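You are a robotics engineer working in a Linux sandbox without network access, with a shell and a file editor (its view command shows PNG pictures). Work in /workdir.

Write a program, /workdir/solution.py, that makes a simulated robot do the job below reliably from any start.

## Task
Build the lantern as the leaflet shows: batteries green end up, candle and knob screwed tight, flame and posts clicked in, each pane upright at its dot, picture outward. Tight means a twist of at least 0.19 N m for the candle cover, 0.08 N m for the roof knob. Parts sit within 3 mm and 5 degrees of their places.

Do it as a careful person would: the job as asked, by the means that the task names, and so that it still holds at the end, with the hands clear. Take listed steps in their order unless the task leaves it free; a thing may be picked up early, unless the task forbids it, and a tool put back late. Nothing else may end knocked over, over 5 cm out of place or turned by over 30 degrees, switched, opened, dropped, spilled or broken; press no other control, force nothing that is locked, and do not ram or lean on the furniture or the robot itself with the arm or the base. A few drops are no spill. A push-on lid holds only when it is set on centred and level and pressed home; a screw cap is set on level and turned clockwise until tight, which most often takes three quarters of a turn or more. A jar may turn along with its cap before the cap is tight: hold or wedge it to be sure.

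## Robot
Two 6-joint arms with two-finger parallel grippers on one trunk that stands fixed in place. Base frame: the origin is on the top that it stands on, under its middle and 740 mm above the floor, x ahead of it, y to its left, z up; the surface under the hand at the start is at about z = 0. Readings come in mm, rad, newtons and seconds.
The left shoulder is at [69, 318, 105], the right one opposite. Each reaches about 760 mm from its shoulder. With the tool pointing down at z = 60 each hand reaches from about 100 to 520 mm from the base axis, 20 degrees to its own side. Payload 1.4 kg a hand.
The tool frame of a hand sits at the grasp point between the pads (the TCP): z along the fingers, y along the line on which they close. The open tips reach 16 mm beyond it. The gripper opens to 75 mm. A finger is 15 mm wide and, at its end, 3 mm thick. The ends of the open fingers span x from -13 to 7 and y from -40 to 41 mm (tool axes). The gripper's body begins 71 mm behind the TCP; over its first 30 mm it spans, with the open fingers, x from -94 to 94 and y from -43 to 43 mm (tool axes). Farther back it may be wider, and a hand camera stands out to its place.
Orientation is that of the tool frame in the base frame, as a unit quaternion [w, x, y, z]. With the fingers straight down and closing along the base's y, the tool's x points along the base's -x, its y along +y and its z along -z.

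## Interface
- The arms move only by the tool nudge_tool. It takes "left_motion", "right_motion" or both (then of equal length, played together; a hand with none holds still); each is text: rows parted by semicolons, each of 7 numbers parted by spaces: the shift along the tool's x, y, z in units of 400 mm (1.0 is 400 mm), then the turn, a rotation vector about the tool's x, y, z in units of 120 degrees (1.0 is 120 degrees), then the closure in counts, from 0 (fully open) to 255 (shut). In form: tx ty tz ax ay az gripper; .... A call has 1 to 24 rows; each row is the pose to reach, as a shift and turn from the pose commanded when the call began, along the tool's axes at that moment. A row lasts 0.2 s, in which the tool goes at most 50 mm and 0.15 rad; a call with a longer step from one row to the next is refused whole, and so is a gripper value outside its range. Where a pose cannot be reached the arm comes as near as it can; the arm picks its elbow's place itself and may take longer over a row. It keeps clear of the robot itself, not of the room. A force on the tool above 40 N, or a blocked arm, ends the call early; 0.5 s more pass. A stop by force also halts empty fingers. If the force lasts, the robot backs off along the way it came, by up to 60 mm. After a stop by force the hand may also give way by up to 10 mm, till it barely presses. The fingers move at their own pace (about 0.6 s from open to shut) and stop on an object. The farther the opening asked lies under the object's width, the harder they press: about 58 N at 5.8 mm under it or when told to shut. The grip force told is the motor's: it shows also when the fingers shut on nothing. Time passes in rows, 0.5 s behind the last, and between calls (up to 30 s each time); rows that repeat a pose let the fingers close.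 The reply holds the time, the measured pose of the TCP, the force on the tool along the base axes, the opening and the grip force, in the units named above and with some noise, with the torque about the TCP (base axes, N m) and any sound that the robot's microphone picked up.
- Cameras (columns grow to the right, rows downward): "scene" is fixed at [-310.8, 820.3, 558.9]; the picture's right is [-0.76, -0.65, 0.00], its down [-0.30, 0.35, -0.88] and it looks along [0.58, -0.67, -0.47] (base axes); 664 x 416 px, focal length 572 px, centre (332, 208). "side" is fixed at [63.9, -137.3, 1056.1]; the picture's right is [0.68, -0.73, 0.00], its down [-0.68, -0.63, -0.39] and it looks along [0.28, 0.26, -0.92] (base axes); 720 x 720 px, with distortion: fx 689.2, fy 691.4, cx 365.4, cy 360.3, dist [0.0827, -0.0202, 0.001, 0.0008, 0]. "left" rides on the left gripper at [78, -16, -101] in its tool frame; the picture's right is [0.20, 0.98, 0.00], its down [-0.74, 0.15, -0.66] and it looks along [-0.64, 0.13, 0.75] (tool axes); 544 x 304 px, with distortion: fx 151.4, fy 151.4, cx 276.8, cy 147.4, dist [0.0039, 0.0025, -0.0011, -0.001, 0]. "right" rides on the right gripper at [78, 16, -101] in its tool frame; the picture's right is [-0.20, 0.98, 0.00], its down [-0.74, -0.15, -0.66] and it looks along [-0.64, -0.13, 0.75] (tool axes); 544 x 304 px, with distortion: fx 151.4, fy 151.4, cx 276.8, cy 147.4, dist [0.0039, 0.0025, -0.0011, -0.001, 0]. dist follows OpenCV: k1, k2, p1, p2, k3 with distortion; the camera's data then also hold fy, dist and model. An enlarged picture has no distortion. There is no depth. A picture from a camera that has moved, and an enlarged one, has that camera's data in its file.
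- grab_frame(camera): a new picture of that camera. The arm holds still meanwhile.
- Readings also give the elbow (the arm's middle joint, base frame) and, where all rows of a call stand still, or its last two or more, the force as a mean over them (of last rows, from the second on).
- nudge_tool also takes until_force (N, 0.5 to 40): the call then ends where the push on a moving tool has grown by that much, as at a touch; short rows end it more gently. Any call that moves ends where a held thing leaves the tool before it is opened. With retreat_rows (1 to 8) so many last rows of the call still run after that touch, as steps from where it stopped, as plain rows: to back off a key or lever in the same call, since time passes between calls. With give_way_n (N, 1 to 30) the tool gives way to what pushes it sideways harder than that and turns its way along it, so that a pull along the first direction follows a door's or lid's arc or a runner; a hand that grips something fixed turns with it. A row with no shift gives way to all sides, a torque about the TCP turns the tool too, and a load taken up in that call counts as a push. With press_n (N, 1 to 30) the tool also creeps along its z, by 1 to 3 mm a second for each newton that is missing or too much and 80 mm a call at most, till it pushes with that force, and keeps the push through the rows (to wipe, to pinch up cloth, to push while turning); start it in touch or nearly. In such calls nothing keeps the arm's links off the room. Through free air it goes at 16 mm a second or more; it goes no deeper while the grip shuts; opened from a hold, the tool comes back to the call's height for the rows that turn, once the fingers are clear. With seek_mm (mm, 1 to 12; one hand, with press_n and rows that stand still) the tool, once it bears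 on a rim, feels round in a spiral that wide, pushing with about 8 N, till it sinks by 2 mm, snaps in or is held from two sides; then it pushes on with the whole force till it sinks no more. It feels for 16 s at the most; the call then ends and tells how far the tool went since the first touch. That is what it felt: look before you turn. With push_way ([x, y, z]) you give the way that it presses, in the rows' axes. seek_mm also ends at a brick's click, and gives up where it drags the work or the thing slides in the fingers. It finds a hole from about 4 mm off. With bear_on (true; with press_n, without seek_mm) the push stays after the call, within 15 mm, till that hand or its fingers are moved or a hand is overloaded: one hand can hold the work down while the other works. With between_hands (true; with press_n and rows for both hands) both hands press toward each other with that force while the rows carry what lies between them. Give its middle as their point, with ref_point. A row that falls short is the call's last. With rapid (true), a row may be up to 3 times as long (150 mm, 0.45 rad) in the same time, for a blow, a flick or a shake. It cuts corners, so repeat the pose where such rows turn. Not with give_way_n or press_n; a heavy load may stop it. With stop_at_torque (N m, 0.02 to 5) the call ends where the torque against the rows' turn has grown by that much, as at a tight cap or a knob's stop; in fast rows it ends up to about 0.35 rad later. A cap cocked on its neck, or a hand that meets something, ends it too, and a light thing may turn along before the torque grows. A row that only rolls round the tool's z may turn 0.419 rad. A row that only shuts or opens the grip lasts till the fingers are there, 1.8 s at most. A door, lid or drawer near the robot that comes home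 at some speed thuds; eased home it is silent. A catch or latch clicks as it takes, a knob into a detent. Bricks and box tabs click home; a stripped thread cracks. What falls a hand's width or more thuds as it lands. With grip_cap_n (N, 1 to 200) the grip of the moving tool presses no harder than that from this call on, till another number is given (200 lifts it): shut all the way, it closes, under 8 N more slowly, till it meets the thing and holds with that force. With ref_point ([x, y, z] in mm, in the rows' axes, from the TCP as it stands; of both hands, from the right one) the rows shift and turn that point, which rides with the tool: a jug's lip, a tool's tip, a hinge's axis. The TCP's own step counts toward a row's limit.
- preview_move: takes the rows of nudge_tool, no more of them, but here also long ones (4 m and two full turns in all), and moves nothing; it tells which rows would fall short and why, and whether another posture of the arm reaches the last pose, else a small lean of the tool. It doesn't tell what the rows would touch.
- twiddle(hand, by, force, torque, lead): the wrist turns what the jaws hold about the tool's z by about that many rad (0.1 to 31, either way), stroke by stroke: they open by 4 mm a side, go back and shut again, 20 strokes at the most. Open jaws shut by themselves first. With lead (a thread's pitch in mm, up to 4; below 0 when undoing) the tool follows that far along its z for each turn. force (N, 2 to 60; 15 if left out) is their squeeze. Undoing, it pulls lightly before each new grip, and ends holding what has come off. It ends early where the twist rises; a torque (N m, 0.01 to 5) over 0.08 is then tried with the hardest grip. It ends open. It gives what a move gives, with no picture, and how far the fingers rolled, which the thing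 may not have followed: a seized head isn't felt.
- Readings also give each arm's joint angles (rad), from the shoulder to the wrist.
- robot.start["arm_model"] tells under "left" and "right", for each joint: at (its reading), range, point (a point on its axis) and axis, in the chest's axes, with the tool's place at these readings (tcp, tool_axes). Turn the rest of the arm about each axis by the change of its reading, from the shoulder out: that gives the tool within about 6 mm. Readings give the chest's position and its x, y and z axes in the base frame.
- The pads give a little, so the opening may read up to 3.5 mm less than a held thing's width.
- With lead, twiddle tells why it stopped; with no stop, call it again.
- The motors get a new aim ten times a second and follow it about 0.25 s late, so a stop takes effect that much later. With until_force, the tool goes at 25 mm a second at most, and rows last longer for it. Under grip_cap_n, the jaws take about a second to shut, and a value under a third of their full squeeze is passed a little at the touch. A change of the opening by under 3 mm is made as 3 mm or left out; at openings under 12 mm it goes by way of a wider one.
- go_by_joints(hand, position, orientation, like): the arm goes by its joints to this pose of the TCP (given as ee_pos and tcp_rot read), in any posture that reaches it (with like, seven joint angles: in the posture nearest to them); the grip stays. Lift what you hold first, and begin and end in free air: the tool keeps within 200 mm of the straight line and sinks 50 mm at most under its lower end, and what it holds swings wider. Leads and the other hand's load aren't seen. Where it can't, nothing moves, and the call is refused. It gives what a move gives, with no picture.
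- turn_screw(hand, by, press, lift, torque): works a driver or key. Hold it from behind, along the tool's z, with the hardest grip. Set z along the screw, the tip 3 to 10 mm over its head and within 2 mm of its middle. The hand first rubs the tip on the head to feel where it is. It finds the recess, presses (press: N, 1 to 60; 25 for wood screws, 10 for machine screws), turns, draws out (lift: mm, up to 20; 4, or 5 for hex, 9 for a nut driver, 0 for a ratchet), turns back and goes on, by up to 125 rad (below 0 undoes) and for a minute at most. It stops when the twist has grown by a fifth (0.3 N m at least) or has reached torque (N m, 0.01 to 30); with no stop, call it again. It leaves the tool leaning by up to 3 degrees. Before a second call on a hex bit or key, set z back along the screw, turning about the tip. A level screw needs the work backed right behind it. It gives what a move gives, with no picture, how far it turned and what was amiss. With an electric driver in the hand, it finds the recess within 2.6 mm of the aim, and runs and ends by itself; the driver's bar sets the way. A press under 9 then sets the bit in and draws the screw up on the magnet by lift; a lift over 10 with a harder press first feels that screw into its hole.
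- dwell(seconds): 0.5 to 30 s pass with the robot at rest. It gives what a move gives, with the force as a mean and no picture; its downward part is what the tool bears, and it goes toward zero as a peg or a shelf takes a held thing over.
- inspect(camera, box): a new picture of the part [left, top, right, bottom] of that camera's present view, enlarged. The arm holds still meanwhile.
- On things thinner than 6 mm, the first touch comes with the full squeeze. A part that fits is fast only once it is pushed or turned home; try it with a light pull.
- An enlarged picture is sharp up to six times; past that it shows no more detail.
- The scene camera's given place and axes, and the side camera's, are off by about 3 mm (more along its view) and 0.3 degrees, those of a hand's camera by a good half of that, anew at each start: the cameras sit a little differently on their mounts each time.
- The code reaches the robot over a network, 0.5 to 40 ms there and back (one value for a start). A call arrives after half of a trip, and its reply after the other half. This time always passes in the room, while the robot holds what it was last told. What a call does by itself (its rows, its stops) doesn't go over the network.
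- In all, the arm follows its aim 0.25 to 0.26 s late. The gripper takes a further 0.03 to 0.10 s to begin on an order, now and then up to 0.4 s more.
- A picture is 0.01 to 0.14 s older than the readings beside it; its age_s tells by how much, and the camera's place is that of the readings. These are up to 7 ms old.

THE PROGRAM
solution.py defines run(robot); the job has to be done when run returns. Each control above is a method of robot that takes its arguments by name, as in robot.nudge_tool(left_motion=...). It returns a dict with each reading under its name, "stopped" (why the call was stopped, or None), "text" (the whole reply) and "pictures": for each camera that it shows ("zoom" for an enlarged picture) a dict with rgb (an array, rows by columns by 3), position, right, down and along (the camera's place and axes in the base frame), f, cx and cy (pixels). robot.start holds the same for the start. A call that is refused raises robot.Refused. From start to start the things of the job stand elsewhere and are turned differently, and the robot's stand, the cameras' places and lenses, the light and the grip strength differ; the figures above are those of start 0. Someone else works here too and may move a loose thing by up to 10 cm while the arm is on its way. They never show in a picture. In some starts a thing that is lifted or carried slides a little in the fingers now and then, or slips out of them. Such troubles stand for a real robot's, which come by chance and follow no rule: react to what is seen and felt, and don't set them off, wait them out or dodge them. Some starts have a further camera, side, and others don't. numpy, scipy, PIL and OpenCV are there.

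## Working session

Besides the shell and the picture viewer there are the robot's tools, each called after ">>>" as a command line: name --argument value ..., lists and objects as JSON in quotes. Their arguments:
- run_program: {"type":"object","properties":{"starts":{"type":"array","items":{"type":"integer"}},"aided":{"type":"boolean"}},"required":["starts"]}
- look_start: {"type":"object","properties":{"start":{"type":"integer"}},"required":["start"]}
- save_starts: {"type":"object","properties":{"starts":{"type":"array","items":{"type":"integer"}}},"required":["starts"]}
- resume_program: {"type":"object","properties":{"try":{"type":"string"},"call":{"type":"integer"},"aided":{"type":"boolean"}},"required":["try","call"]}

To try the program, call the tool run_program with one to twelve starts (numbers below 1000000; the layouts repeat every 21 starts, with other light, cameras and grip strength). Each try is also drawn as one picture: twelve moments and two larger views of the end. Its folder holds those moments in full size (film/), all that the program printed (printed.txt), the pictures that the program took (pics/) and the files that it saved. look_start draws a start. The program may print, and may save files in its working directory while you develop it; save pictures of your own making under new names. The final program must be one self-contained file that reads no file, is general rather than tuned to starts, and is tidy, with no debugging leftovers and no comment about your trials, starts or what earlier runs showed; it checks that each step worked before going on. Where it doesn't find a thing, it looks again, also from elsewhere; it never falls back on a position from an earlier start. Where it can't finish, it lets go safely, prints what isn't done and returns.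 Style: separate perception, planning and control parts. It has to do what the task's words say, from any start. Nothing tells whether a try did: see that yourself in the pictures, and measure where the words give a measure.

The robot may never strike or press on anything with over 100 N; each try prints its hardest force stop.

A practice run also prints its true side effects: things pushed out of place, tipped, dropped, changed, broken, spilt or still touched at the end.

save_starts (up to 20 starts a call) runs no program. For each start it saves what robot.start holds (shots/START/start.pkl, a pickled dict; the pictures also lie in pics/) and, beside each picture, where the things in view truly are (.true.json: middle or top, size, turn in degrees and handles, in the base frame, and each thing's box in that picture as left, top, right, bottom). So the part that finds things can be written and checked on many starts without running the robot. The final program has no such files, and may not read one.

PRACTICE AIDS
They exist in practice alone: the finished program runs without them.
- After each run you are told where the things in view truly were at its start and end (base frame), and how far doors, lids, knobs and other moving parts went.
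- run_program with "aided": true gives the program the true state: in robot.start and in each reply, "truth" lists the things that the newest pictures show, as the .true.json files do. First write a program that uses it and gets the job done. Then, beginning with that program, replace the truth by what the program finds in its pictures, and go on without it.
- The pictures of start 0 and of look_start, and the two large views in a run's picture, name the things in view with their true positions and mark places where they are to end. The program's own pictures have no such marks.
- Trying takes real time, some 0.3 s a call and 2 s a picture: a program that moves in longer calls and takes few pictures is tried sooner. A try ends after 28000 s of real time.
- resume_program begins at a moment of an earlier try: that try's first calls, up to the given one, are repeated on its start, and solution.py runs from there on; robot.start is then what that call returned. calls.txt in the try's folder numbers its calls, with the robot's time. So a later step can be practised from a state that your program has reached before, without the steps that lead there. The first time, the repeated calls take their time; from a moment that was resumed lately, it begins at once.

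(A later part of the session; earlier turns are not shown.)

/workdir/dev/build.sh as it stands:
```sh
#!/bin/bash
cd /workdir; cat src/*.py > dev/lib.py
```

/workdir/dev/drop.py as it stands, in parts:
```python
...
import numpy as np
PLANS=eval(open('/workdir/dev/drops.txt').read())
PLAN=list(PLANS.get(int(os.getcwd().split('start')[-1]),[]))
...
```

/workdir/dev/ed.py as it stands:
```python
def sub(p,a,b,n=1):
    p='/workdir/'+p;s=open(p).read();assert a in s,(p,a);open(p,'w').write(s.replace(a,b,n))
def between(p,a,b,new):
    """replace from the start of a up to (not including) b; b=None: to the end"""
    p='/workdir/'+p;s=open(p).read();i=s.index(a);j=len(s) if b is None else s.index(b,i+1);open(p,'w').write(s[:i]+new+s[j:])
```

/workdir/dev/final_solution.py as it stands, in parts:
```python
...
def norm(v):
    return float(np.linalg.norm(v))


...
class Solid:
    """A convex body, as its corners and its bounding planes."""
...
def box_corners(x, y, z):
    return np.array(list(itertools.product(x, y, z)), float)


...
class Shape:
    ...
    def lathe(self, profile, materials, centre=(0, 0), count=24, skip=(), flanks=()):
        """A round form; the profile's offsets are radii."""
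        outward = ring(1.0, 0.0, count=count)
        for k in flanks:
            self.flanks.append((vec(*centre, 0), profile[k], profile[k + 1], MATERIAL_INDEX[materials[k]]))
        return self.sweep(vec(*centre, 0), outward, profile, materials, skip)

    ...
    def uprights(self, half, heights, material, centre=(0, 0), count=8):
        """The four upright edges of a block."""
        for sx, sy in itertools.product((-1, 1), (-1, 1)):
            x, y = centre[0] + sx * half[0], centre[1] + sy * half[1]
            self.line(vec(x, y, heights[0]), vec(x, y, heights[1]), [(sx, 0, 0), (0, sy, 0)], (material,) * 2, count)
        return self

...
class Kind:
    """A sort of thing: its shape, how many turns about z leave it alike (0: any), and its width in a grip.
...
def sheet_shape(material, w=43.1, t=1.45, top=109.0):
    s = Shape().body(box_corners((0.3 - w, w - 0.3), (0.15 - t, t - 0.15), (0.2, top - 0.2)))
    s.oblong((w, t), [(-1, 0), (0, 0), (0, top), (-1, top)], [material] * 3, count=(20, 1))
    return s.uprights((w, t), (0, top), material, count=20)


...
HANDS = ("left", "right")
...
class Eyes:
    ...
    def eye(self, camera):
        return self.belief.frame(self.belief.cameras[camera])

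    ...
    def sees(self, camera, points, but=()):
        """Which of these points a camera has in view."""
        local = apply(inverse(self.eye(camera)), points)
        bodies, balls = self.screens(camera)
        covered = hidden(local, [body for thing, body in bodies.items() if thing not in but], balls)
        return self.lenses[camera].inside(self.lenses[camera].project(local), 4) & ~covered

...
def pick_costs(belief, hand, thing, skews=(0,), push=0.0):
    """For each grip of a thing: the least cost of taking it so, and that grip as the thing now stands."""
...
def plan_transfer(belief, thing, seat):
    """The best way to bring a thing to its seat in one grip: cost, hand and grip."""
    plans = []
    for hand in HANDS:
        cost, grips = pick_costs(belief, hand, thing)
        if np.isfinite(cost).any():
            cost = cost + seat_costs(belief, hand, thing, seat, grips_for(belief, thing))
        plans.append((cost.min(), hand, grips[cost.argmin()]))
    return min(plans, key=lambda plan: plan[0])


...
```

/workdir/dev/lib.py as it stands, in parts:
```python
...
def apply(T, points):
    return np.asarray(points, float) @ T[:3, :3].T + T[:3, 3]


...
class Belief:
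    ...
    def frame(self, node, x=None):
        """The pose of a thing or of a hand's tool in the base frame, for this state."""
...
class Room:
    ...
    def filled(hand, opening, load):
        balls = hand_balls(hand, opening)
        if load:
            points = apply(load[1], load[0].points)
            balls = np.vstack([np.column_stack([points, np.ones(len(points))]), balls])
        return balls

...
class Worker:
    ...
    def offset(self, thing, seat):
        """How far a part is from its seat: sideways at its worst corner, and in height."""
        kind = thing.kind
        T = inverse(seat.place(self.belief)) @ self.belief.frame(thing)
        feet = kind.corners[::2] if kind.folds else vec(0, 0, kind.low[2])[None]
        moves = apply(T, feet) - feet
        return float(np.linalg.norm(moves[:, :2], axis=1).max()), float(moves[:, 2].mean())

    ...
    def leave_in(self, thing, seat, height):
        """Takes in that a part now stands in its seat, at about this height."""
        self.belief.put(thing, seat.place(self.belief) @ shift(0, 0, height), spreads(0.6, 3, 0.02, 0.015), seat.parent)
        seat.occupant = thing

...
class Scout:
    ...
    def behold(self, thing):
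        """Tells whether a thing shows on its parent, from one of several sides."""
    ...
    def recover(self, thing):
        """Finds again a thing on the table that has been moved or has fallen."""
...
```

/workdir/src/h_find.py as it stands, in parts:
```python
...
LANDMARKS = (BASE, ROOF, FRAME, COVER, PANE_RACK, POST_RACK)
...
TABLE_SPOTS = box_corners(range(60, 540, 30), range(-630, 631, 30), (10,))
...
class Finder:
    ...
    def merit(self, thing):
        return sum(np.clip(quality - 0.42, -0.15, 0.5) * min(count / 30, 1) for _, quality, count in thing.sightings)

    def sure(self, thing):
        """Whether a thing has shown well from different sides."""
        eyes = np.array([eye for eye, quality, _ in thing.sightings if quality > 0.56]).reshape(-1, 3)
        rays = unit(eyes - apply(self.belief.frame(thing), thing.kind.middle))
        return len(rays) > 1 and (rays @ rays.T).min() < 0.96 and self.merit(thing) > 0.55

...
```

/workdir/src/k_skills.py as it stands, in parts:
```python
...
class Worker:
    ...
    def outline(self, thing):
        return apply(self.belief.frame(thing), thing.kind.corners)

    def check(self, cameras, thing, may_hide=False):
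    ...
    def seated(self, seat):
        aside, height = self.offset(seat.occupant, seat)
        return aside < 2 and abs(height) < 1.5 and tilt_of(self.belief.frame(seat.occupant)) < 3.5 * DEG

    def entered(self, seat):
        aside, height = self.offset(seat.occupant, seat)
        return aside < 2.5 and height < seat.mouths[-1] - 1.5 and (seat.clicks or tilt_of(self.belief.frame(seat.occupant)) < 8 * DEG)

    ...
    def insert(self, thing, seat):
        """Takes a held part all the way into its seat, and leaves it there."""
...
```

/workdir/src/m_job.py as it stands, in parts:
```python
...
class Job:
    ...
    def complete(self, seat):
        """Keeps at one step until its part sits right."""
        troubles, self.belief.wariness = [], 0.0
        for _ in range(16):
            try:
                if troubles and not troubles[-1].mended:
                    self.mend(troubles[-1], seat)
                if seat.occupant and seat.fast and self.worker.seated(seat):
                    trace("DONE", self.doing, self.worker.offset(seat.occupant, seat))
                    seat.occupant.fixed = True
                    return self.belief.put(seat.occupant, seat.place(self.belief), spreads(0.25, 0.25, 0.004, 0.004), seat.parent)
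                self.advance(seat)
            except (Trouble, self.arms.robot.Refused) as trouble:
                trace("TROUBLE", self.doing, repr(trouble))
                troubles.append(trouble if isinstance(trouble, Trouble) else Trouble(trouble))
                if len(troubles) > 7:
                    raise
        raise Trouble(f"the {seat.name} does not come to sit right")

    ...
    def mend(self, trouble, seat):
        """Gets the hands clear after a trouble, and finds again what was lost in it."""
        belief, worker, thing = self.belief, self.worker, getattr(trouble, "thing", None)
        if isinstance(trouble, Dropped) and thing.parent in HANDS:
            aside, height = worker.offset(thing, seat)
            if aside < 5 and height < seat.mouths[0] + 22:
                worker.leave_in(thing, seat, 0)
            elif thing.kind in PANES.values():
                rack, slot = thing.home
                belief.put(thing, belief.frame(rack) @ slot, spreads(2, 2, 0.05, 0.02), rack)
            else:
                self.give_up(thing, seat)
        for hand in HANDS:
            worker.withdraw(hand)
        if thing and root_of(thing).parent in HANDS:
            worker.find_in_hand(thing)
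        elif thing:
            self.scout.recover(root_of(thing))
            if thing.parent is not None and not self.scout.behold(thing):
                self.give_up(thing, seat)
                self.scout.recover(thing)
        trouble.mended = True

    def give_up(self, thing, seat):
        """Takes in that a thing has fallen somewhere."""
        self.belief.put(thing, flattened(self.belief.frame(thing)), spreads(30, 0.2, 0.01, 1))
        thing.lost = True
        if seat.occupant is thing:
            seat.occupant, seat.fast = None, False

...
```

```bash
cd /workdir && python - <<'E'
import sys; sys.path.insert(0,'dev')
from ed import *
sub('src/k_skills.py',"        return apply(self.belief.frame(thing), thing.kind.corners)\n","        return apply(self.belief.frame(thing), np.vstack([thing.kind.corners, thing.kind.middle]))\n")
sub('src/k_skills.py','''    def entered(self, seat):''','''    def filled(self, seat):
        """Whether a part sits right in a seat, and has been made fast if the seat asks for that."""
        return seat.occupant is not None and (seat.fast or not (seat.clicks or seat.twist)) and self.seated(seat)

    def entered(self, seat):''')
sub('src/m_job.py',"if seat.occupant and seat.fast and self.worker.seated(seat):","if self.worker.filled(seat):")
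E
dev/build.sh; python dev/final.py; awk 'length>140 {print FILENAME": "FNR": "length": "$0}' src/*.py | grep -v 'trace("'; cat dev/whole.py; cat dev/final.py
```

```text
unused global _ 191
unused global _ 192
3079 lines; longest 176 ; over 140: 8
src/c_parts.py: 79: 155:     s.oblong((hb, hb2), [(0, za), (0, zb), (-5, zb)], ["slate"] * 2, count=(5, 5), inset=2).uprights((hb - 0.4, hb2 - 0.4), (za, zb - 1), "slate", count=4)
src/c_parts.py: 88: 150:     return s.lathe([(0, z0), (r, z0), (r, z1), (r2, z2), (r3, z3), (0.1, z4)], ["brass", "brass", "red", "red", "red"], count=20, flanks=(1, 2, 3, 4))
src/c_parts.py: 110: 154: PANES = {colour: Kind(name + " pane", sheet_shape(colour), 1, 3.0, [((x, 0, z), 11) for x in (-6, 6) for z in (68, 78, 88)], (10, 16, 22, 28, 34, 41, 48))
src/d_robot.py: 154: 142:     1: np.array([(0, 0, 52, 41), (0, 0, 80, 31), (0, 0, 108, 30), (0, 0, 140, 34), (0, 0, 175, 38), (0, 0, 212, 44), (0, 0, 264, 54)], float),
src/h_find.py: 134: 176:             if root is not thing and not root.lost and root.parent is None and (self.merit(root) >= self.merit(thing) if alike else root.kind in LANDMARKS and self.sure(root)):
src/h_find.py: 344: 141:         self.covered += self.eyes.sees(view.camera, TABLE_SPOTS) * np.minimum(450 / np.linalg.norm(TABLE_SPOTS - eye[:3, 3], axis=1), 1) ** 2
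src/h_find.py: 389: 144:             belief.fixtures += [Solid(box_corners((130, 720), (edge + way * gap, way * 1500), (0, top))) for gap, top in ((45, 45), (140, 230))]
src/i_plan.py: 370: 141:     plans = [(cost.min(), hand, grips[cost.argmin()]) for hand in HANDS for cost, grips in [pick_costs(belief, hand, thing, push=seat.push)]]
import sys,traceback,time;sys.path.insert(0,'/workdir/dev')
import lib,harness
from harness import log
_complete=lib.Job.complete
def complete(self,seat):
    _complete(self,seat);log(f'=== t{harness.Wrap.sim:.0f} c{harness.Wrap.calls} real{time.time()-harness.T0:.0f} cpu{time.process_time():.0f} {self.doing}')
lib.Job.complete=complete
_mend=lib.Job.mend
def mend(self,trouble,seat):
    log(''.join(traceback.format_tb(trouble.__traceback__)).count('\n')*'' + ' < '.join(f'{f.name}:{f.lineno}' for f in traceback.extract_tb(trouble.__traceback__)[::-1]))
    try: harness.checkpoint((self.belief,seat),'trouble')
    except Exception as e: log('no checkpoint',e)
    _mend(self,trouble,seat)
lib.Job.mend=mend
def run(robot):
    robot=harness.Wrap(robot)
    try: lib.run(robot)
    except Exception:
        log(traceback.format_exc());raise
    log(f'=== END t{harness.Wrap.sim:.0f} c{harness.Wrap.calls} real{time.time()-harness.T0:.0f} cpu{time.process_time():.0f}')
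"""builds the self-contained solution from src"""
import glob,re,ast,sys
text=''.join(open(f).read() for f in sorted(glob.glob('/workdir/src/*.py')))
lines=[l for l in text.split('\n') if not re.match(r'\s*trace\("',l)]
text='\n'.join(lines)
text=re.sub(r'\n{4,}','\n\n\n',text)
text=re.sub(r'([^\n])\n\n(# ={20})',r'\1\n\n\n\2',text).replace('import Rotation\n\n\n#','import Rotation\n\n#')
text=re.sub(r'(# ={20,}\n)\n(def |class )',r'\1\n\n\2',text)
tree=ast.parse(text)
out=sys.argv[1] if len(sys.argv)>1 else '/workdir/dev/final_solution.py'
open(out,'w').write(text.rstrip('\n')+'\n')
# unused names
names=[n for n in ast.walk(tree)]
loads={}
for n in names:
    if isinstance(n,ast.Name) and isinstance(n.ctx,ast.Load): loads[n.id]=loads.get(n.id,0)+1
    if isinstance(n,ast.Attribute) and isinstance(n.ctx,ast.Load): loads[n.attr]=loads.get(n.attr,0)+1
for n in names:
    if isinstance(n,(ast.FunctionDef,ast.ClassDef)) and n.name not in loads and not n.name.startswith('__') and n.name!='run': print('unused def',n.name,n.lineno)
    if isinstance(n,ast.Attribute) and isinstance(n.ctx,ast.Store) and n.attr not in loads: print('unused attr',n.attr,n.lineno)
    if isinstance(n,(ast.Import,ast.ImportFrom)):
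        for a in n.names:
            if (a.asname or a.name) not in loads: print('unused import',a.name)
for n in tree.body:
    if isinstance(n,ast.Assign):
        for t in ast.walk(n):
            if isinstance(t,ast.Name) and isinstance(t.ctx,ast.Store) and t.id not in loads: print('unused global',t.id,t.lineno)
top={n.name for n in tree.body if isinstance(n,(ast.FunctionDef,ast.ClassDef))}
for f in names:
    if isinstance(f,ast.FunctionDef):
        st={t.id for t in ast.walk(f) if isinstance(t,ast.Name) and isinstance(t.ctx,ast.Store)}|{a.arg for a in f.args.args}
        ld={t.id for t in ast.walk(f) if isinstance(t,ast.Name) and isinstance(t.ctx,ast.Load)}
        for v in st-ld-{'_','self'}: print('unused local',v,'in',f.name,f.lineno)
        for v in st&top: print('shadows',v,'in',f.name,f.lineno)
print(len(text.split('\n')),'lines; longest',max(map(len,text.split('\n'))),'; over 140:',sum(len(l)>140 for l in text.split('\n')))
assert 'trace(' not in text.replace('_trace(','')
```

```bash
cd /workdir && sed -n 122,142p src/h_find.py; sed -n 338,346p src/h_find.py; sed -n 378,390p src/h_find.py; sed -n 150,158p src/d_robot.py; sed -n 366,373p src/i_plan.py
```

```text
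        eyes = np.array([eye for eye, quality, _ in thing.sightings if quality > 0.56]).reshape(-1, 3)
        rays = unit(eyes - apply(self.belief.frame(thing), thing.kind.middle))
        return len(rays) > 1 and (rays @ rays.T).min() < 0.96 and self.merit(thing) > 0.55

    def missing(self):
        return [kind for kind, quarry in QUARRIES.items() if sum(self.sure(t) for t in self.loose(kind)) < quarry.count]

    def overlaps(self, thing, share=0.3):
        """Whether a better known thing takes up the same room."""
        points = apply(self.belief.frame(thing), 0.7 * thing.kind.points + 0.3 * thing.kind.middle)
        for other in self.belief.things:
            root, alike = root_of(other), other.kind is thing.kind
            if root is not thing and not root.lost and root.parent is None and (self.merit(root) >= self.merit(thing) if alike else root.kind in LANDMARKS and self.sure(root)):
                local = apply(inverse(self.belief.frame(other)), points)
                depth = np.min([solid.distance(local) for solid in other.kind.shape.solids], axis=0)
                if (depth < (9 if alike else -1)).mean() > share:
                    return True
        return False

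    # ---- sighting known things

                    self.discover(colours, kind)
        for thing in self.belief.things:
            if thing.lost and reach:
                self.relocate(colours, thing, reach)
        if not self.settled:
            self.paper += hunches(colours, eye, [(LEAFLET, LEAFLET_REST)], LEAFLET_SPOTS, 14, 0)[0]
        self.covered += self.eyes.sees(view.camera, TABLE_SPOTS) * np.minimum(450 / np.linalg.norm(TABLE_SPOTS - eye[:3, 3], axis=1), 1) ** 2

    def rest(self, thing):
            for k, thing in enumerate(self.loose(kind)):
                if self.merit(thing) < 0.3 or self.overlaps(thing, 0.04) if kind is BAR else k >= quarry.count:
                    belief.drop(thing)
        for thing in self.loose():
            self.rest(thing)
        ys = np.concatenate([apply(belief.frame(t), t.kind.corners)[:, 1] for t in self.loose() if t.kind is not BAR])
        low, high = ys.min(), ys.max()
        among = (LEAFLET_SPOTS[:, 1] > low) & (LEAFLET_SPOTS[:, 1] < high)
        sheet = apply(shift(*LEAFLET_SPOTS[np.argmax(self.paper * among)]) @ LEAFLET_REST, LEAFLET.corners * (1.04, 1, 1.02))
        belief.fixtures = FIXTURES + [Solid(np.vstack([sheet - (10, 0, 0), sheet * (0, 1, 1) + (720, 0, 0)]))]
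        for edge, way in ((low, -1), (high, 1)):
            belief.fixtures += [Solid(box_corners((130, 720), (edge + way * gap, way * 1500), (0, top))) for gap, top in ((45, 45), (140, 230))]
        self.settled = True

# Balls that fill the links, by the frame that carries them.
LINK_BALLS = {
    0: np.array([(0, 0, 14, 40), (0, 0, 48, 39), (15, 0, 101, 55)], float),
    1: np.array([(0, 0, 52, 41), (0, 0, 80, 31), (0, 0, 108, 30), (0, 0, 140, 34), (0, 0, 175, 38), (0, 0, 212, 44), (0, 0, 264, 54)], float),
    2: np.array([(-25, 0, 30, 44), (25, 0, 45, 46)] + [(x, 0, 60, 43) for x in (70, 115, 160, 205, 245)], float),
    3: np.array([(35, 0, -28, 38), (45, 0, -74, 38), (75, 0, -74, 38)], float),
}
COARSE_BALLS = 7 + sum(len(balls) for balls in LINK_BALLS.values())


def plan_regrip(belief, thing, seat):
    """The best way to take hold of a thing in its seat: cost, hand and grip."""
    plans = [(cost.min(), hand, grips[cost.argmin()]) for hand in HANDS for cost, grips in [pick_costs(belief, hand, thing, push=seat.push)]]
    return min(plans, key=lambda plan: plan[0])
```

```bash
cd /workdir && python - <<'E'
import sys; sys.path.insert(0,'dev')
from ed import *
sub('src/c_parts.py','''count=(5, 5), inset=2).uprights((hb - 0.4''','''count=(5, 5), inset=2)
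    s.uprights((hb - 0.4''')
sub('src/c_parts.py','''    return s.lathe([(0, z0), (r, z0), (r, z1), (r2, z2), (r3, z3), (0.1, z4)], ["brass", "brass", "red", "red", "red"], count=20, flanks=(1, 2, 3, 4))''','''    profile = [(0, z0), (r, z0), (r, z1), (r2, z2), (r3, z3), (0.1, z4)]
    return s.lathe(profile, ["brass"] * 2 + ["red"] * 3, count=20, flanks=(1, 2, 3, 4))''')
sub('src/c_parts.py','''PANES = {colour: Kind(name + " pane", sheet_shape(colour), 1, 3.0, [((x, 0, z), 11) for x in (-6, 6) for z in (68, 78, 88)], (10, 16, 22, 28, 34, 41, 48))
''','''PANE_HOLDS = [((x, 0, z), 11) for x in (-6, 6) for z in (68, 78, 88)]
PANES = {colour: Kind(name + " pane", sheet_shape(colour), 1, 3.0, PANE_HOLDS, (10, 16, 22, 28, 34, 41, 48))
''')
sub('src/d_robot.py','''    1: np.array([(0, 0, 52, 41), (0, 0, 80, 31), (0, 0, 108, 30), (0, 0, 140, 34), (0, 0, 175, 38), (0, 0, 212, 44), (0, 0, 264, 54)], float),''','''    1: np.array([(0, 0, z, r) for z, r in ((52, 41), (80, 31), (108, 30), (140, 34), (175, 38), (212, 44), (264, 54))], float),''')
sub('src/h_find.py','''            if root is not thing and not root.lost and root.parent is None and (self.merit(root) >= self.merit(thing) if alike else root.kind in LANDMARKS and self.sure(root)):
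''','''            if root is thing or root.lost or root.parent is not None:
                continue
            if self.merit(root) >= self.merit(thing) if alike else root.kind in LANDMARKS and self.sure(root):
''')
sub('src/h_find.py','''        self.covered += self.eyes.sees(view.camera, TABLE_SPOTS) * np.minimum(450 / np.linalg.norm(TABLE_SPOTS - eye[:3, 3], axis=1), 1) ** 2
''','''        sharpness = np.minimum(450 / np.linalg.norm(TABLE_SPOTS - eye[:3, 3], axis=1), 1) ** 2
        self.covered += self.eyes.sees(view.camera, TABLE_SPOTS) * sharpness
''')
sub('src/h_find.py','''        for edge, way in ((low, -1), (high, 1)):
            belief.fixtures += [Solid(box_corners((130, 720), (edge + way * gap, way * 1500), (0, top))) for gap, top in ((45, 45), (140, 230))]
''','''        for (edge, way), (gap, top) in itertools.product(((low, -1), (high, 1)), ((45, 45), (140, 230))):
            belief.fixtures.append(Solid(box_corners((130, 720), (edge + way * gap, way * 1500), (0, top))))
''')
sub('src/i_plan.py','''    plans = [(cost.min(), hand, grips[cost.argmin()]) for hand in HANDS for cost, grips in [pick_costs(belief, hand, thing, push=seat.push)]]
    return min(plans, key=lambda plan: plan[0])
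''','''    plans = []
    for hand in HANDS:
        cost, grips = pick_costs(belief, hand, thing, push=seat.push)
        plans.append((cost.min(), hand, grips[cost.argmin()]))
    return min(plans, key=lambda plan: plan[0])
''')
open('dev/drops.txt','w').write("""{
 160:['post','giraffe','fish',('giraffe','seat'),('fish','low')],
 166:['post','giraffe','fish',('giraffe','low'),('fish','seat')],
}""")
E
dev/build.sh; python dev/final.py; cp dev/drop.py solution.py; sed -n 185,195p dev/final_solution.py
```

```text
unused global _ 191
unused global _ 192
3088 lines; longest 140 ; over 140: 0
    "yellow": ((-0.10, 0.19, -1.15), (0.70, 0.15, 0.50)),
    "orange": ((-0.05, 0.40, -1.02), (0.70, 0.18, 0.42)),
    "red": ((-0.45, 1.05, 0.10), (0.70, 0.42, 0.25)),
    "brass": ((-0.35, 0.25, -0.80), (0.85, 0.18, 0.40)),
}
MATERIAL_INDEX = {name: k for k, name in enumerate(MATERIALS)}
MATERIAL_MEAN = np.array([m for m, _ in MATERIALS.values()], np.float32)
MATERIAL_SPREAD = np.array([s for _, s in MATERIALS.values()], np.float32)


class Solid:
```

>>> run_program --starts '[160,166]'

```text
start 160: the program ran to its end; ended at 318 s after 431 calls; force stops 0; side effects: none; picture: runs/042_start160/film.png
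truly, at the start (base frame, mm): lantern base middle [236.0, 214.0, 19.0], turned -90.0 degrees; battery middle [47.0, -68.0, 25.0], turned 154.0 degrees; battery middle [82.0, -73.0, 25.0], turned 91.0 degrees; battery middle [305.0, 115.0, 25.0], turned 82.0 degrees; giraffe pane middle [256.0, 389.0, 60.0], turned -64.0 degrees; fish pane middle [278.0, 534.0, 60.0], turned -64.0 degrees; flower pane middle [207.0, 498.0, 60.0], turned -64.0 degrees; butterfly pane middle [331.0, 426.0, 60.0], turned -64.0 degrees; top frame middle [371.0, -89.0, 22.0], turned -83.0 degrees; lantern roof middle [411.0, 125.0, 35.0], turned -82.0 degrees; candle cover middle [104.0, 73.0, 31.0], turned -58.0 degrees; flame tip middle [409.0, 7.0, 6.0], turned 21.0 degrees; lantern post middle [427.0, 481.0, 71.0], turned -85.0 degrees; lantern post middle [431.0, 429.0, 71.0], turned -85.0 degrees; lantern post middle [436.0, 377.0, 71.0], turned -85.0 degrees; lantern post middle [440.0, 325.0, 71.0], turned -85.0 degrees
truly, at the end (base frame, mm): lantern base middle [234.0, 214.0, 19.0], turned -30.0 degrees; battery middle [47.0, -68.0, 25.0], turned 154.0 degrees; battery middle [82.0, -73.0, 25.0], turned 91.0 degrees; battery middle [305.0, 115.0, 25.0], turned 82.0 degrees; giraffe pane middle [210.0, 172.0, 79.0], turned -30.0 degrees; fish pane middle [278.0, 534.0, 60.0], turned -64.0 degrees; flower pane middle [207.0, 499.0, 60.0], turned -64.0 degrees; butterfly pane middle [332.0, 426.0, 60.0], turned -64.0 degrees; top frame middle [371.0, -89.0, 22.0], turned -83.0 degrees; lantern roof middle [411.0, 125.0, 35.0], turned -82.0 degrees; candle cover middle [104.0, 73.0, 31.0], turned -58.0 degrees; flame tip middle [409.0, 7.0, 6.0], turned 21.0 degrees;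 lantern post middle [169.0, 196.0, 77.0], turned -30.0 degrees; lantern post middle [216.0, 280.0, 77.0], turned -33.0 degrees; lantern post middle [300.0, 232.0, 77.0], turned -30.0 degrees; lantern post middle [252.0, 149.0, 77.0], turned -119.0 degrees
Not done: giraffe pane and the steps after it (the giraffe pane has fallen and cannot be taken up).

start 166: the program ran to its end; ended at 488 s after 691 calls; force stops 0; side effects: none; picture: runs/042_start166/film.png
truly, at the start (base frame, mm): lantern base middle [198.0, 24.0, 19.0], turned -100.0 degrees; battery middle [523.0, -340.0, 25.0], turned 94.0 degrees; battery middle [182.0, 167.0, 25.0], turned -68.0 degrees; battery middle [363.0, 19.0, 25.0], turned 108.0 degrees; giraffe pane middle [236.0, 223.0, 60.0], turned -90.0 degrees; fish pane middle [320.0, 343.0, 60.0], turned -90.0 degrees; flower pane middle [240.0, 343.0, 60.0], turned -90.0 degrees; butterfly pane middle [320.0, 223.0, 60.0], turned -90.0 degrees; top frame middle [450.0, -241.0, 22.0], turned -88.0 degrees; lantern roof middle [467.0, -63.0, 35.0], turned -84.0 degrees; candle cover middle [349.0, -120.0, 31.0], turned -90.0 degrees; flame tip middle [270.0, -221.0, 22.0], turned 101.0 degrees; lantern post middle [441.0, 366.0, 71.0], turned -72.0 degrees; lantern post middle [457.0, 316.0, 71.0], turned -72.0 degrees; lantern post middle [473.0, 267.0, 71.0], turned -72.0 degrees; lantern post middle [489.0, 217.0, 71.0], turned -72.0 degrees
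truly, at the end (base frame, mm): lantern base middle [195.0, 13.0, 19.0], turned 5.0 degrees; battery middle [523.0, -340.0, 25.0], turned 94.0 degrees; battery middle [182.0, 167.0, 25.0], turned -68.0 degrees; battery middle [396.0, 23.0, 9.0], turned -77.0 degrees; giraffe pane middle [199.0, -35.0, 79.0], turned 5.0 degrees; fish pane middle [323.0, 17.0, 2.0], turned 91.0 degrees; flower pane middle [240.0, 343.0, 59.0], turned -90.0 degrees; butterfly pane middle [321.0, 223.0, 59.0], turned -90.0 degrees; top frame middle [450.0, -241.0, 22.0], turned -88.0 degrees; lantern roof middle [467.0, -63.0, 35.0], turned -84.0 degrees; candle cover middle [349.0, -120.0, 31.0], turned -90.0 degrees; flame tip middle [270.0, -221.0, 22.0], turned 101.0 degrees; lantern post middle [151.0, -39.0, 77.0], turned -85.0 degrees; lantern post middle [247.0, -31.0, 77.0], turned -86.0 degrees; lantern post middle [239.0, 65.0, 77.0], turned -86.0 degrees; lantern post middle [143.0, 57.0, 77.0], turned 5.0 degrees
Not done: fish pane and the steps after it (the fish pane has fallen and cannot be taken up).
```

```bash
cd /workdir && grep -n "FORCED" -A40 runs/042_start160/log.txt | cut -c1-220 | head -80
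```

```text
455:     TROUBLE FORCED DROP ('giraffe', 'seat')
456-  c352 t255.1 nudge_tool left rows1  pos [211.6, 168.6, 234.6] F [-0.2, 1.1, -1.1] M [-0.03, -0.01, 0.01] w 9.9 0.1  
457-  c353 t256.0 nudge_tool left rows1  pos [211.7, 168.5, 234.8] F [0.1, -0.1, -0.3] M [0.01, -0.01, -0.02] w 1.9 57.4  
458-  c354 t257.0 nudge_tool left rows2  pos [209.5, 170.5, 233.1] F [0.7, 0.1, 7.9] M [0.26, 0.35, 0.04] w 1.9 57.2  
459-     jolted jolt giraffe pane 0.38181818181818183 0.7222222222222222 275.64235325967775 291.26548049144327
460-  v0355_126 left f229 giraffe pane:0.72 base:0.96 post:0.96 post:0.94 post:0.91 post:0.91 n [55, 107, 31, 65, 46, 23] chi 2.9
461-  v0356_127 right f530 giraffe pane:0.25 base:0.94 post:0.96 post:0.52 post:0.71 n [68, 98, 48, 7, 25, 49] chi 2.8
462-     aim [ 6.38 10.05]
463-  c357 t259.4 nudge_tool left rows6  pos [208.9, 167.7, 230.3] F [-0.9, 1.7, 8.7] M [0.26, 0.4, 0.1] w 1.9 56.8  
464-  v0358_128 left f230 giraffe pane:0.73 base:0.97 post:0.90 post:0.94 post:0.93 post:0.95 n [56, 95, 30, 64, 42, 19] chi 5.0
465-     jolted jolt giraffe pane 0.2647058823529412 0.582089552238806 215.8740634092436 235.20061086462405
466-  v0359_129 right f530 giraffe pane:0.58 base:0.90 post:0.98 post:0.57 post:0.90 n [68, 103, 49, 7, 24, 47] chi 8.6
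467-     aim [2.38 6.42]
468-  c360 t262.6 nudge_tool left rows10  pos [224.4, 162.2, 214.5] F [-1.4, -0.1, 0.3] M [-0.06, -0.06, 0.02] w 1.9 56.6  
469-  v0361_130 left f224 giraffe pane:0.50 base:0.98 post:0.87 post:0.97 post:0.88 post:0.81 n [52, 144, 31, 65, 49, 21] chi 2.6
470-  v0362_131 right f558 giraffe pane:0.52 base:0.81 post:0.94 post:0.88 post:0.11 post:0.80 n [60, 121, 49, 16, 18, 50] chi 3.7
471-     aim [ 0.82 -7.35]
472-  c363 t264.9 nudge_tool left rows5  pos [222.6, 162.8, 215.9] F [-0.4, 0.7, 0.2] M [-0.07, -0.02, 0.01] w 1.9 56.4  
473-  v0364_132 left f224 giraffe pane:0.49 base:0.98 post:0.81 post:0.97 post:0.90 post:0.86 n [53, 141, 31, 65, 48, 21] chi 2.2
474-  v0365_133 right f558 giraffe pane:0.58 base:0.82 post:0.92 post:0.80 post:0.26 post:0.88 n [62, 116, 49, 10, 19, 50] chi 1.7
475-     down 0 [ 0.72 -6.86]
476-  c366 t267.4 nudge_tool left rows6  pos [222.4, 162.2, 184.5] F [1.6, -0.7, 1.3] M [-0.02, 0.02, -0.04] w 1.9 56.9  
477-  v0367_134 left f225 giraffe pane:0.43 base:0.98 post:0.91 post:0.92 post:0.82 post:0.84 n [37, 139, 32, 64, 57, 37] chi 2.0
478-  v0368_135 right f606 giraffe pane:0.48 base:0.38 post:0.98 post:0.83 n [50, 112, 58, 7, 5, 52] chi 1.9
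479-     lower [ 0.39 71.63]
480-  c369 t269.8 nudge_tool left rows6  pos [221.6, 162.0, 153.7] F [1.0, 0.1, 2.3] M [0.04, 0.06, -0.08] w 1.9 57.2  
481-  v0370_136 left f225 giraffe pane:0.21 base:0.96 post:0.95 post:0.95 post:0.85 post:0.90 n [24, 137, 20, 62, 61, 51] chi 3.0
482-  v0371_137 right f634 giraffe pane:0.30 base:0.61 post:0.93 post:0.88 n [37, 54, 61, 6, 0, 48] chi 1.4
483-     lower [ 0.61 40.52]
484-  c372 t272.3 nudge_tool left rows6  pos [221.4, 162.4, 139.6] F [-2.5, 1.6, 15.8] M [0.37, 0.29, 0.05] w 1.9 57.1  
485-  v0373_138 left f226 giraffe pane:0.33 base:0.96 post:0.94 post:0.97 post:0.81 post:0.89 n [21, 123, 17, 62, 47, 53] chi 3.5
486-  v0374_139 right f634 giraffe pane:0.29 base:0.79 post:0.95 post:0.89 n [41, 39, 58, 4, 0, 43] chi 2.2
487-     lower [ 3.28 26.68]
488-  c375 t275.1 nudge_tool left rows8  pos [221.4, 162.5, 136.9] F [-4.8, 3.2, 24.8] M [0.42, 0.19, -0.03] w 2.2 57.3  
489-  c376 t276.5 nudge_tool left rows4  pos [221.5, 162.7, 139.7] F [-3.5, 0.2, 7.4] M [0.21, -0.07, 0.07] w 1.9 56.6  
490-  c377 t277.4 nudge_tool left rows2  pos [221.6, 162.4, 140.2] F [-1.6, 1.3, 4.4] M [0.22, -0.01, 0.06] w 1.9 57.5  
491-  v0378_140 left f225 giraffe pane:0.30 base:0.97 post:0.93 post:0.95 post:0.81 post:0.92 n [20, 120, 14, 62, 42, 52] chi 0.7
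492-  v0379_141 right f639 giraffe pane:0.38 base:0.79 post:0.93 post:0.91 n [45, 37, 57, 3, 0, 41] chi 1.4
493-     push 3 [ 6.34 26.05] False 4
494-  c380 t279.6 nudge_tool left rows5  pos [221.2, 163.0, 139.5] F [-2.4, -0.1, 10.6] M [0.3, -0.09, 0.1] w 1.9 57.3  
495-  c381 t280.7 nudge_tool left rows3  pos [222.1, 162.8, 140.4] F [-1.4, 0.2, 1.0] M [0.16, -0.08, 0.01] w 1.9 57.1  
```

```bash
cd /workdir && sed -n 496,560p runs/042_start160/log.txt | cut -c1-200; ls runs/042_start160/dbg | tail -30
```

```text
  v0382_142 left f226 giraffe pane:0.30 base:0.98 post:0.87 post:0.95 post:0.81 post:0.90 n [20, 120, 16, 62, 42, 52] chi 1.0
  v0383_143 right f634 giraffe pane:0.38 base:0.79 post:0.96 post:0.89 n [45, 39, 57, 3, 0, 45] chi 1.2
     push 8 [ 6.28 26.21] False 4
  c384 t283.5 nudge_tool left rows8  pos [220.8, 163.2, 137.1] F [-1.4, -1.0, 17.8] M [0.17, -0.07, 0.05] w 1.9 57.4  
  c385 t284.8 nudge_tool left rows4  pos [222.5, 161.9, 140.0] F [-3.2, 1.6, 4.0] M [-0.07, -0.24, 0.07] w 1.9 57.2  
  v0386_144 left f226 giraffe pane:0.29 base:0.98 post:1.00 post:0.97 post:0.83 post:0.96 n [21, 120, 14, 62, 42, 52] chi 0.7
  v0387_145 right f639 giraffe pane:0.33 base:0.79 post:1.00 post:0.89 n [45, 38, 50, 1, 0, 45] chi 0.4
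     push 16 [ 6.28 26.13] False 4
  c388 t286.2 nudge_tool left rows1  pos [222.7, 162.0, 140.1] F [-1.4, 0.5, 2.0] M [0.08, -0.14, 0.07] w 1.9 57.2  
  c389 t287.1 nudge_tool left rows1  pos [222.5, 162.0, 139.5] F [-0.4, 0.1, 1.5] M [0.04, 0.03, -0.03] w 12.1 0.0  
  c390 t288.9 nudge_tool left rows6  pos [225.9, 160.8, 185.8] F [-2.6, 0.6, -3.3] M [-0.07, -0.03, 0.02] w 12.1 0.1  
  v0391_146 left f332 giraffe pane:0.48 base:1.00 post:0.90 post:0.95 post:0.88 post:0.74 n [33, 119, 41, 63, 8, 27] chi 3.6
  v0392_147 right f634 giraffe pane:0.26 base:0.84 post:0.97 post:0.88 post:0.89 n [47, 34, 58, 6, 35, 37] chi 3.4
     again giraffe pane 0.0833553635805561 [ 0.97 23.39]
  c393 t292.9 nudge_tool right rows14  pos [251.7, -298.5, 313.4] F [-0.9, 1.8, -5.0] M [0.04, -0.05, -0.08] w 75.0 0.0  
  c394 t294.4 nudge_tool left rows5  pos [210.2, 165.7, 190.7] F [0.9, 0.2, 2.9] M [0.02, 0.1, -0.05] w 21.1 0.0  
  v0395_148 left f355 giraffe pane:0.52 n [33] chi 0.7
  c396 t295.4 nudge_tool left rows2  pos [208.7, 163.9, 176.3] F [0.1, -0.4, 1.3] M [0.05, 0.08, -0.02] w 21.1 0.0  
  v0397_149 left f347 giraffe pane:0.24 n [34] chi 0.4
     TROUBLE giraffe pane Lost('lost sight of the giraffe pane')
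check:2370 < straddle:2457 < grasp:2470 < refit:2649 < advance:3031 < complete:2972
=== CP 397 t295 real407 cpu35 trouble
  c398 t296.7 nudge_tool left rows3  pos [209.4, 165.1, 194.6] F [-1.1, -2.0, 1.0] M [0.05, 0.01, 0.07] w 21.1 0.1  
  c399 t297.5 nudge_tool right rows1  pos [251.8, -298.6, 313.3] F [0.4, 1.0, -0.5] M [0.01, 0.0, -0.03] w 75.0 0.0  
  c400 t299.6 nudge_tool left rows8  pos [265.3, 267.6, 220.2] F [-1.2, 1.1, -3.6] M [-0.06, -0.01, 0.04] w 21.1 0.2  
     bearings  ['top frame', 'post rack', 'candle cover', 'roof'] [96.09 97.06 86.88 62.2 ] [102  34  61  50] 4.3
     sight top frame 0.96 102 [371.79 -86.05  17.9 ]
     sight post rack 0.97 34 [433.56 406.97  -0.17]
     sight candle cover 0.87 61 [104.89  75.69  -0.11]
     sight roof 0.62 50 [411.64 128.98   0.27]
     sight base 0.74 425 [234.44 216.8    0.06]
     sight bar 0.58 38 [214.22 -33.89  -0.02]
     sight flame 0.83 47 [426.22  14.86   5.92]
     sight battery 0.88 60 [305.61 117.69  -0.12]
     sight knob 0.8 45 [152.73 -35.1    0.14]
     sight battery 0.97 33 [ 82.23 -70.67  -0.15]
     sight bar 0.25 54 [ 241.8  -509.46    0.01]
  c410 t301.0 nudge_tool right rows1  pos [251.6, -298.3, 313.5] F [0.6, 1.0, -1.2] M [0.02, -0.07, 0.03] w 75.0 0.0  
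  c411 t304.0 nudge_tool left rows12  pos [375.6, 212.8, 161.6] F [0.3, -1.3, 1.9] M [0.0, 0.03, 0.04] w 21.1 0.1  
     bearings  ['roof', 'base'] [87.93 75.38] [ 81 386] 6.8
     sight roof 0.88 81 [411.42 128.32   0.32]
     sight base 0.75 386 [234.51 216.64   0.03]
     sight flame 0.72 39 [426.12  14.72   5.82]
     sight battery 0.88 48 [305.51 117.58  -0.13]
  c421 t305.2 nudge_tool right rows1  pos [251.7, -298.8, 313.4] F [-0.4, 1.2, -0.3] M [0.01, -0.05, 0.0] w 75.0 0.0  
  c422 t306.9 nudge_tool left rows6  pos [229.0, 167.6, 252.8] F [1.0, 0.0, 0.8] M [-0.03, 0.02, -0.02] w 21.1 0.1  
  v0423_150 left f382 giraffe pane:0.06 base:1.00 n [47, 9] chi 0.3
  c424 t307.9 nudge_tool right rows1  pos [251.7, -298.7, 313.4] F [0.2, 0.6, -0.2] M [0.01, -0.01, 0.0] w 75.0 0.0  
  c425 t311.2 nudge_tool left rows14  pos [148.0, 83.5, 242.1] F [1.6, -0.2, 1.3] M [0.0, -0.04, -0.03] w 21.1 0.1  
  v0426_151 left f223 giraffe pane:0.13 base:0.98 n [45, 59] chi 0.3
  c427 t312.1 nudge_tool right rows1  pos [251.7, -298.8, 313.4] F [-0.5, 0.3, 1.0] M [0.01, 0.02, -0.04] w 75.0 0.0  
  c428 t314.7 nudge_tool left rows10  pos [259.0, 63.1, 221.9] F [-0.4, 1.9, 0.6] M [0.01, 0.05, -0.06] w 21.1 0.1  
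  v0429_152 left f282 giraffe pane:0.09 base:1.00 n [47, 39] chi 0.1
     TROUBLE giraffe pane Trouble('the giraffe pane has fallen and cannot be taken up')
recover:2890 < mend:3063 < mend:13 < complete:2967
=== CP 429 t315 real425 cpu37 trouble
     TROUBLE giraffe pane Lost('lost sight of the giraffe pane')
supply:2986 < options:3005 < advance:3035 < complete:2972
=== CP 429 t315 real425 cpu37 trouble
     TROUBLE giraffe pane Trouble('the giraffe pane has fallen and cannot be taken up')
recover:2890 < mend:3060 < mend:13 < complete:2967
=== CP 429 t315 real425 cpu37 trouble
     TROUBLE giraffe pane Lost('lost sight of the giraffe pane')
supply:2986 < options:3005 < advance:3035 < complete:2972
=== CP 429 t315 real425 cpu37 trouble
0347_123.jpg
0349_124.jpg
0351_125.jpg
0355_126.jpg
0356_127.jpg
0358_128.jpg
0359_129.jpg
0361_130.jpg
0362_131.jpg
0364_132.jpg
0365_133.jpg
0367_134.jpg
0368_135.jpg
0370_136.jpg
0371_137.jpg
0373_138.jpg
0374_139.jpg
0378_140.jpg
0379_141.jpg
0382_142.jpg
0383_143.jpg
0386_144.jpg
0387_145.jpg
0391_146.jpg
0392_147.jpg
0395_148.jpg
0397_149.jpg
0423_150.jpg
0426_151.jpg
0429_152.jpg
```

```bash
cd /workdir && python - <<'E'
import sys; sys.path.insert(0,'dev')
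from ed import *
sub('src/m_job.py','''            if thing.parent is not None and not self.scout.behold(thing):
                self.give_up(thing, seat)
                self.scout.recover(thing)
        trouble.mended = True
''','''            if thing.parent is not None and not self.scout.behold(thing) and not self.has_sunk(thing, seat):
                self.give_up(thing, seat)
                self.scout.recover(thing)
        trouble.mended = True

    def has_sunk(self, thing, seat):
        """Looks whether a part that was believed to stand high in its seat is at the bottom of it."""
        if thing is not seat.occupant or self.worker.offset(thing, seat)[1] < 3:
            return False
        self.worker.leave_in(thing, seat, 0)
        return self.scout.behold(thing)
''')
E
dev/build.sh; python dev/final.py; grep -n "FORCED" -A3 runs/042_start166/log.txt | cut -c1-200; dev/ls 042_start166 600 | tail -5
```

```text
unused global _ 191
unused global _ 192
3095 lines; longest 140 ; over 140: 0
584:     TROUBLE FORCED DROP ('giraffe', 'low')
585-  c480 t324.6 nudge_tool left rows1  pos [233.5, 220.7, 100.6] F [-1.0, -0.2, -2.4] M [-0.05, -0.03, 0.0] w 2.2 52.9  
586-  c481 t325.5 nudge_tool left rows1  pos [233.4, 220.2, 101.2] F [0.7, 0.5, -1.2] M [-0.02, -0.02, 0.0] w 10.0 0.1  
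587-  c482 t326.2 nudge_tool left rows1  pos [233.3, 220.3, 101.2] F [-0.1, 1.2, -0.1] M [0.03, 0.09, -0.03] w 2.2 52.9  
--
793:     TROUBLE FORCED DROP ('fish', 'seat')
794-  c644 t456.3 nudge_tool left rows1  pos [240.7, 10.4, 242.0] F [0.2, -0.3, -1.2] M [0.0, 0.02, 0.01] w 10.0 0.1  
795-  c645 t457.2 nudge_tool left rows1  pos [241.5, 9.1, 243.2] F [-0.7, 0.4, -1.5] M [-0.02, -0.02, 0.04] w 0.0 39.9  
796-     TROUBLE fish pane Dropped('lost sight of the fish pane')
 TROUBLE fish pane Lost('lost sight of the fish pane')supply:2986 < options:3005 < advance:3035 < complete:2972=== CP 689 t485 trouble
 TROUBLE fish pane Trouble('the fish pane has fallen and cannot be taken up')recover:2890 < mend:3060 < mend:13 < complete:2967=== CP 689 t485 trouble
 TROUBLE fish pane Lost('lost sight of the fish pane')supply:2986 < options:3005 < advance:3035 < complete:2972=== CP 689 t485 trouble
 TROUBLE fish pane Trouble('the fish pane has fallen and cannot be taken up')=== END t488 c691
```

>>> run_program --starts '[160]'

```text
start 160: the program ran to its end; ended at 394 s after 456 calls; force stops 0; side effects: none; picture: runs/043_start160/film.png
truly, at the start (base frame, mm): lantern base middle [236.0, 214.0, 19.0], turned -90.0 degrees; battery middle [47.0, -68.0, 25.0], turned 154.0 degrees; battery middle [82.0, -73.0, 25.0], turned 91.0 degrees; battery middle [305.0, 115.0, 25.0], turned 82.0 degrees; giraffe pane middle [256.0, 389.0, 60.0], turned -64.0 degrees; fish pane middle [278.0, 534.0, 60.0], turned -64.0 degrees; flower pane middle [207.0, 498.0, 60.0], turned -64.0 degrees; butterfly pane middle [331.0, 426.0, 60.0], turned -64.0 degrees; top frame middle [371.0, -89.0, 22.0], turned -83.0 degrees; lantern roof middle [411.0, 125.0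, 35.0], turned -82.0 degrees; candle cover middle [104.0, 73.0, 31.0], turned -58.0 degrees; flame tip middle [409.0, 7.0, 6.0], turned 21.0 degrees; lantern post middle [427.0, 481.0, 71.0], turned -85.0 degrees; lantern post middle [431.0, 429.0, 71.0], turned -85.0 degrees; lantern post middle [436.0, 377.0, 71.0], turned -85.0 degrees; lantern post middle [440.0, 325.0, 71.0], turned -85.0 degrees
truly, at the end (base frame, mm): lantern base middle [161.0, 179.0, 19.0], turned -8.0 degrees; battery middle [47.0, -68.0, 25.0], turned 154.0 degrees; battery middle [82.0, -73.0, 25.0], turned 91.0 degrees; battery middle [305.0, 115.0, 25.0], turned 82.0 degrees; giraffe pane middle [355.0, 256.0, 2.0], turned -40.0 degrees; fish pane middle [278.0, 534.0, 60.0], turned -64.0 degrees; flower pane middle [207.0, 499.0, 60.0], turned -64.0 degrees; butterfly pane middle [332.0, 426.0, 60.0], turned -64.0 degrees; top frame middle [371.0, -89.0, 22.0], turned -83.0 degrees; lantern roof middle [411.0, 125.0, 35.0], turned -82.0 degrees; candle cover middle [104.0, 73.0, 31.0], turned -58.0 degrees; flame tip middle [409.0, 7.0, 6.0], turned 21.0 degrees; lantern post middle [107.0, 138.0, 77.0], turned -8.0 degrees; lantern post middle [121.0, 233.0, 77.0], turned -8.0 degrees; lantern post middle [216.0, 220.0, 77.0], turned -8.0 degrees; lantern post middle [202.0, 125.0, 77.0], turned -99.0 degrees
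Not done: giraffe pane and the steps after it (no way to bring the giraffe pane to its seat).
```

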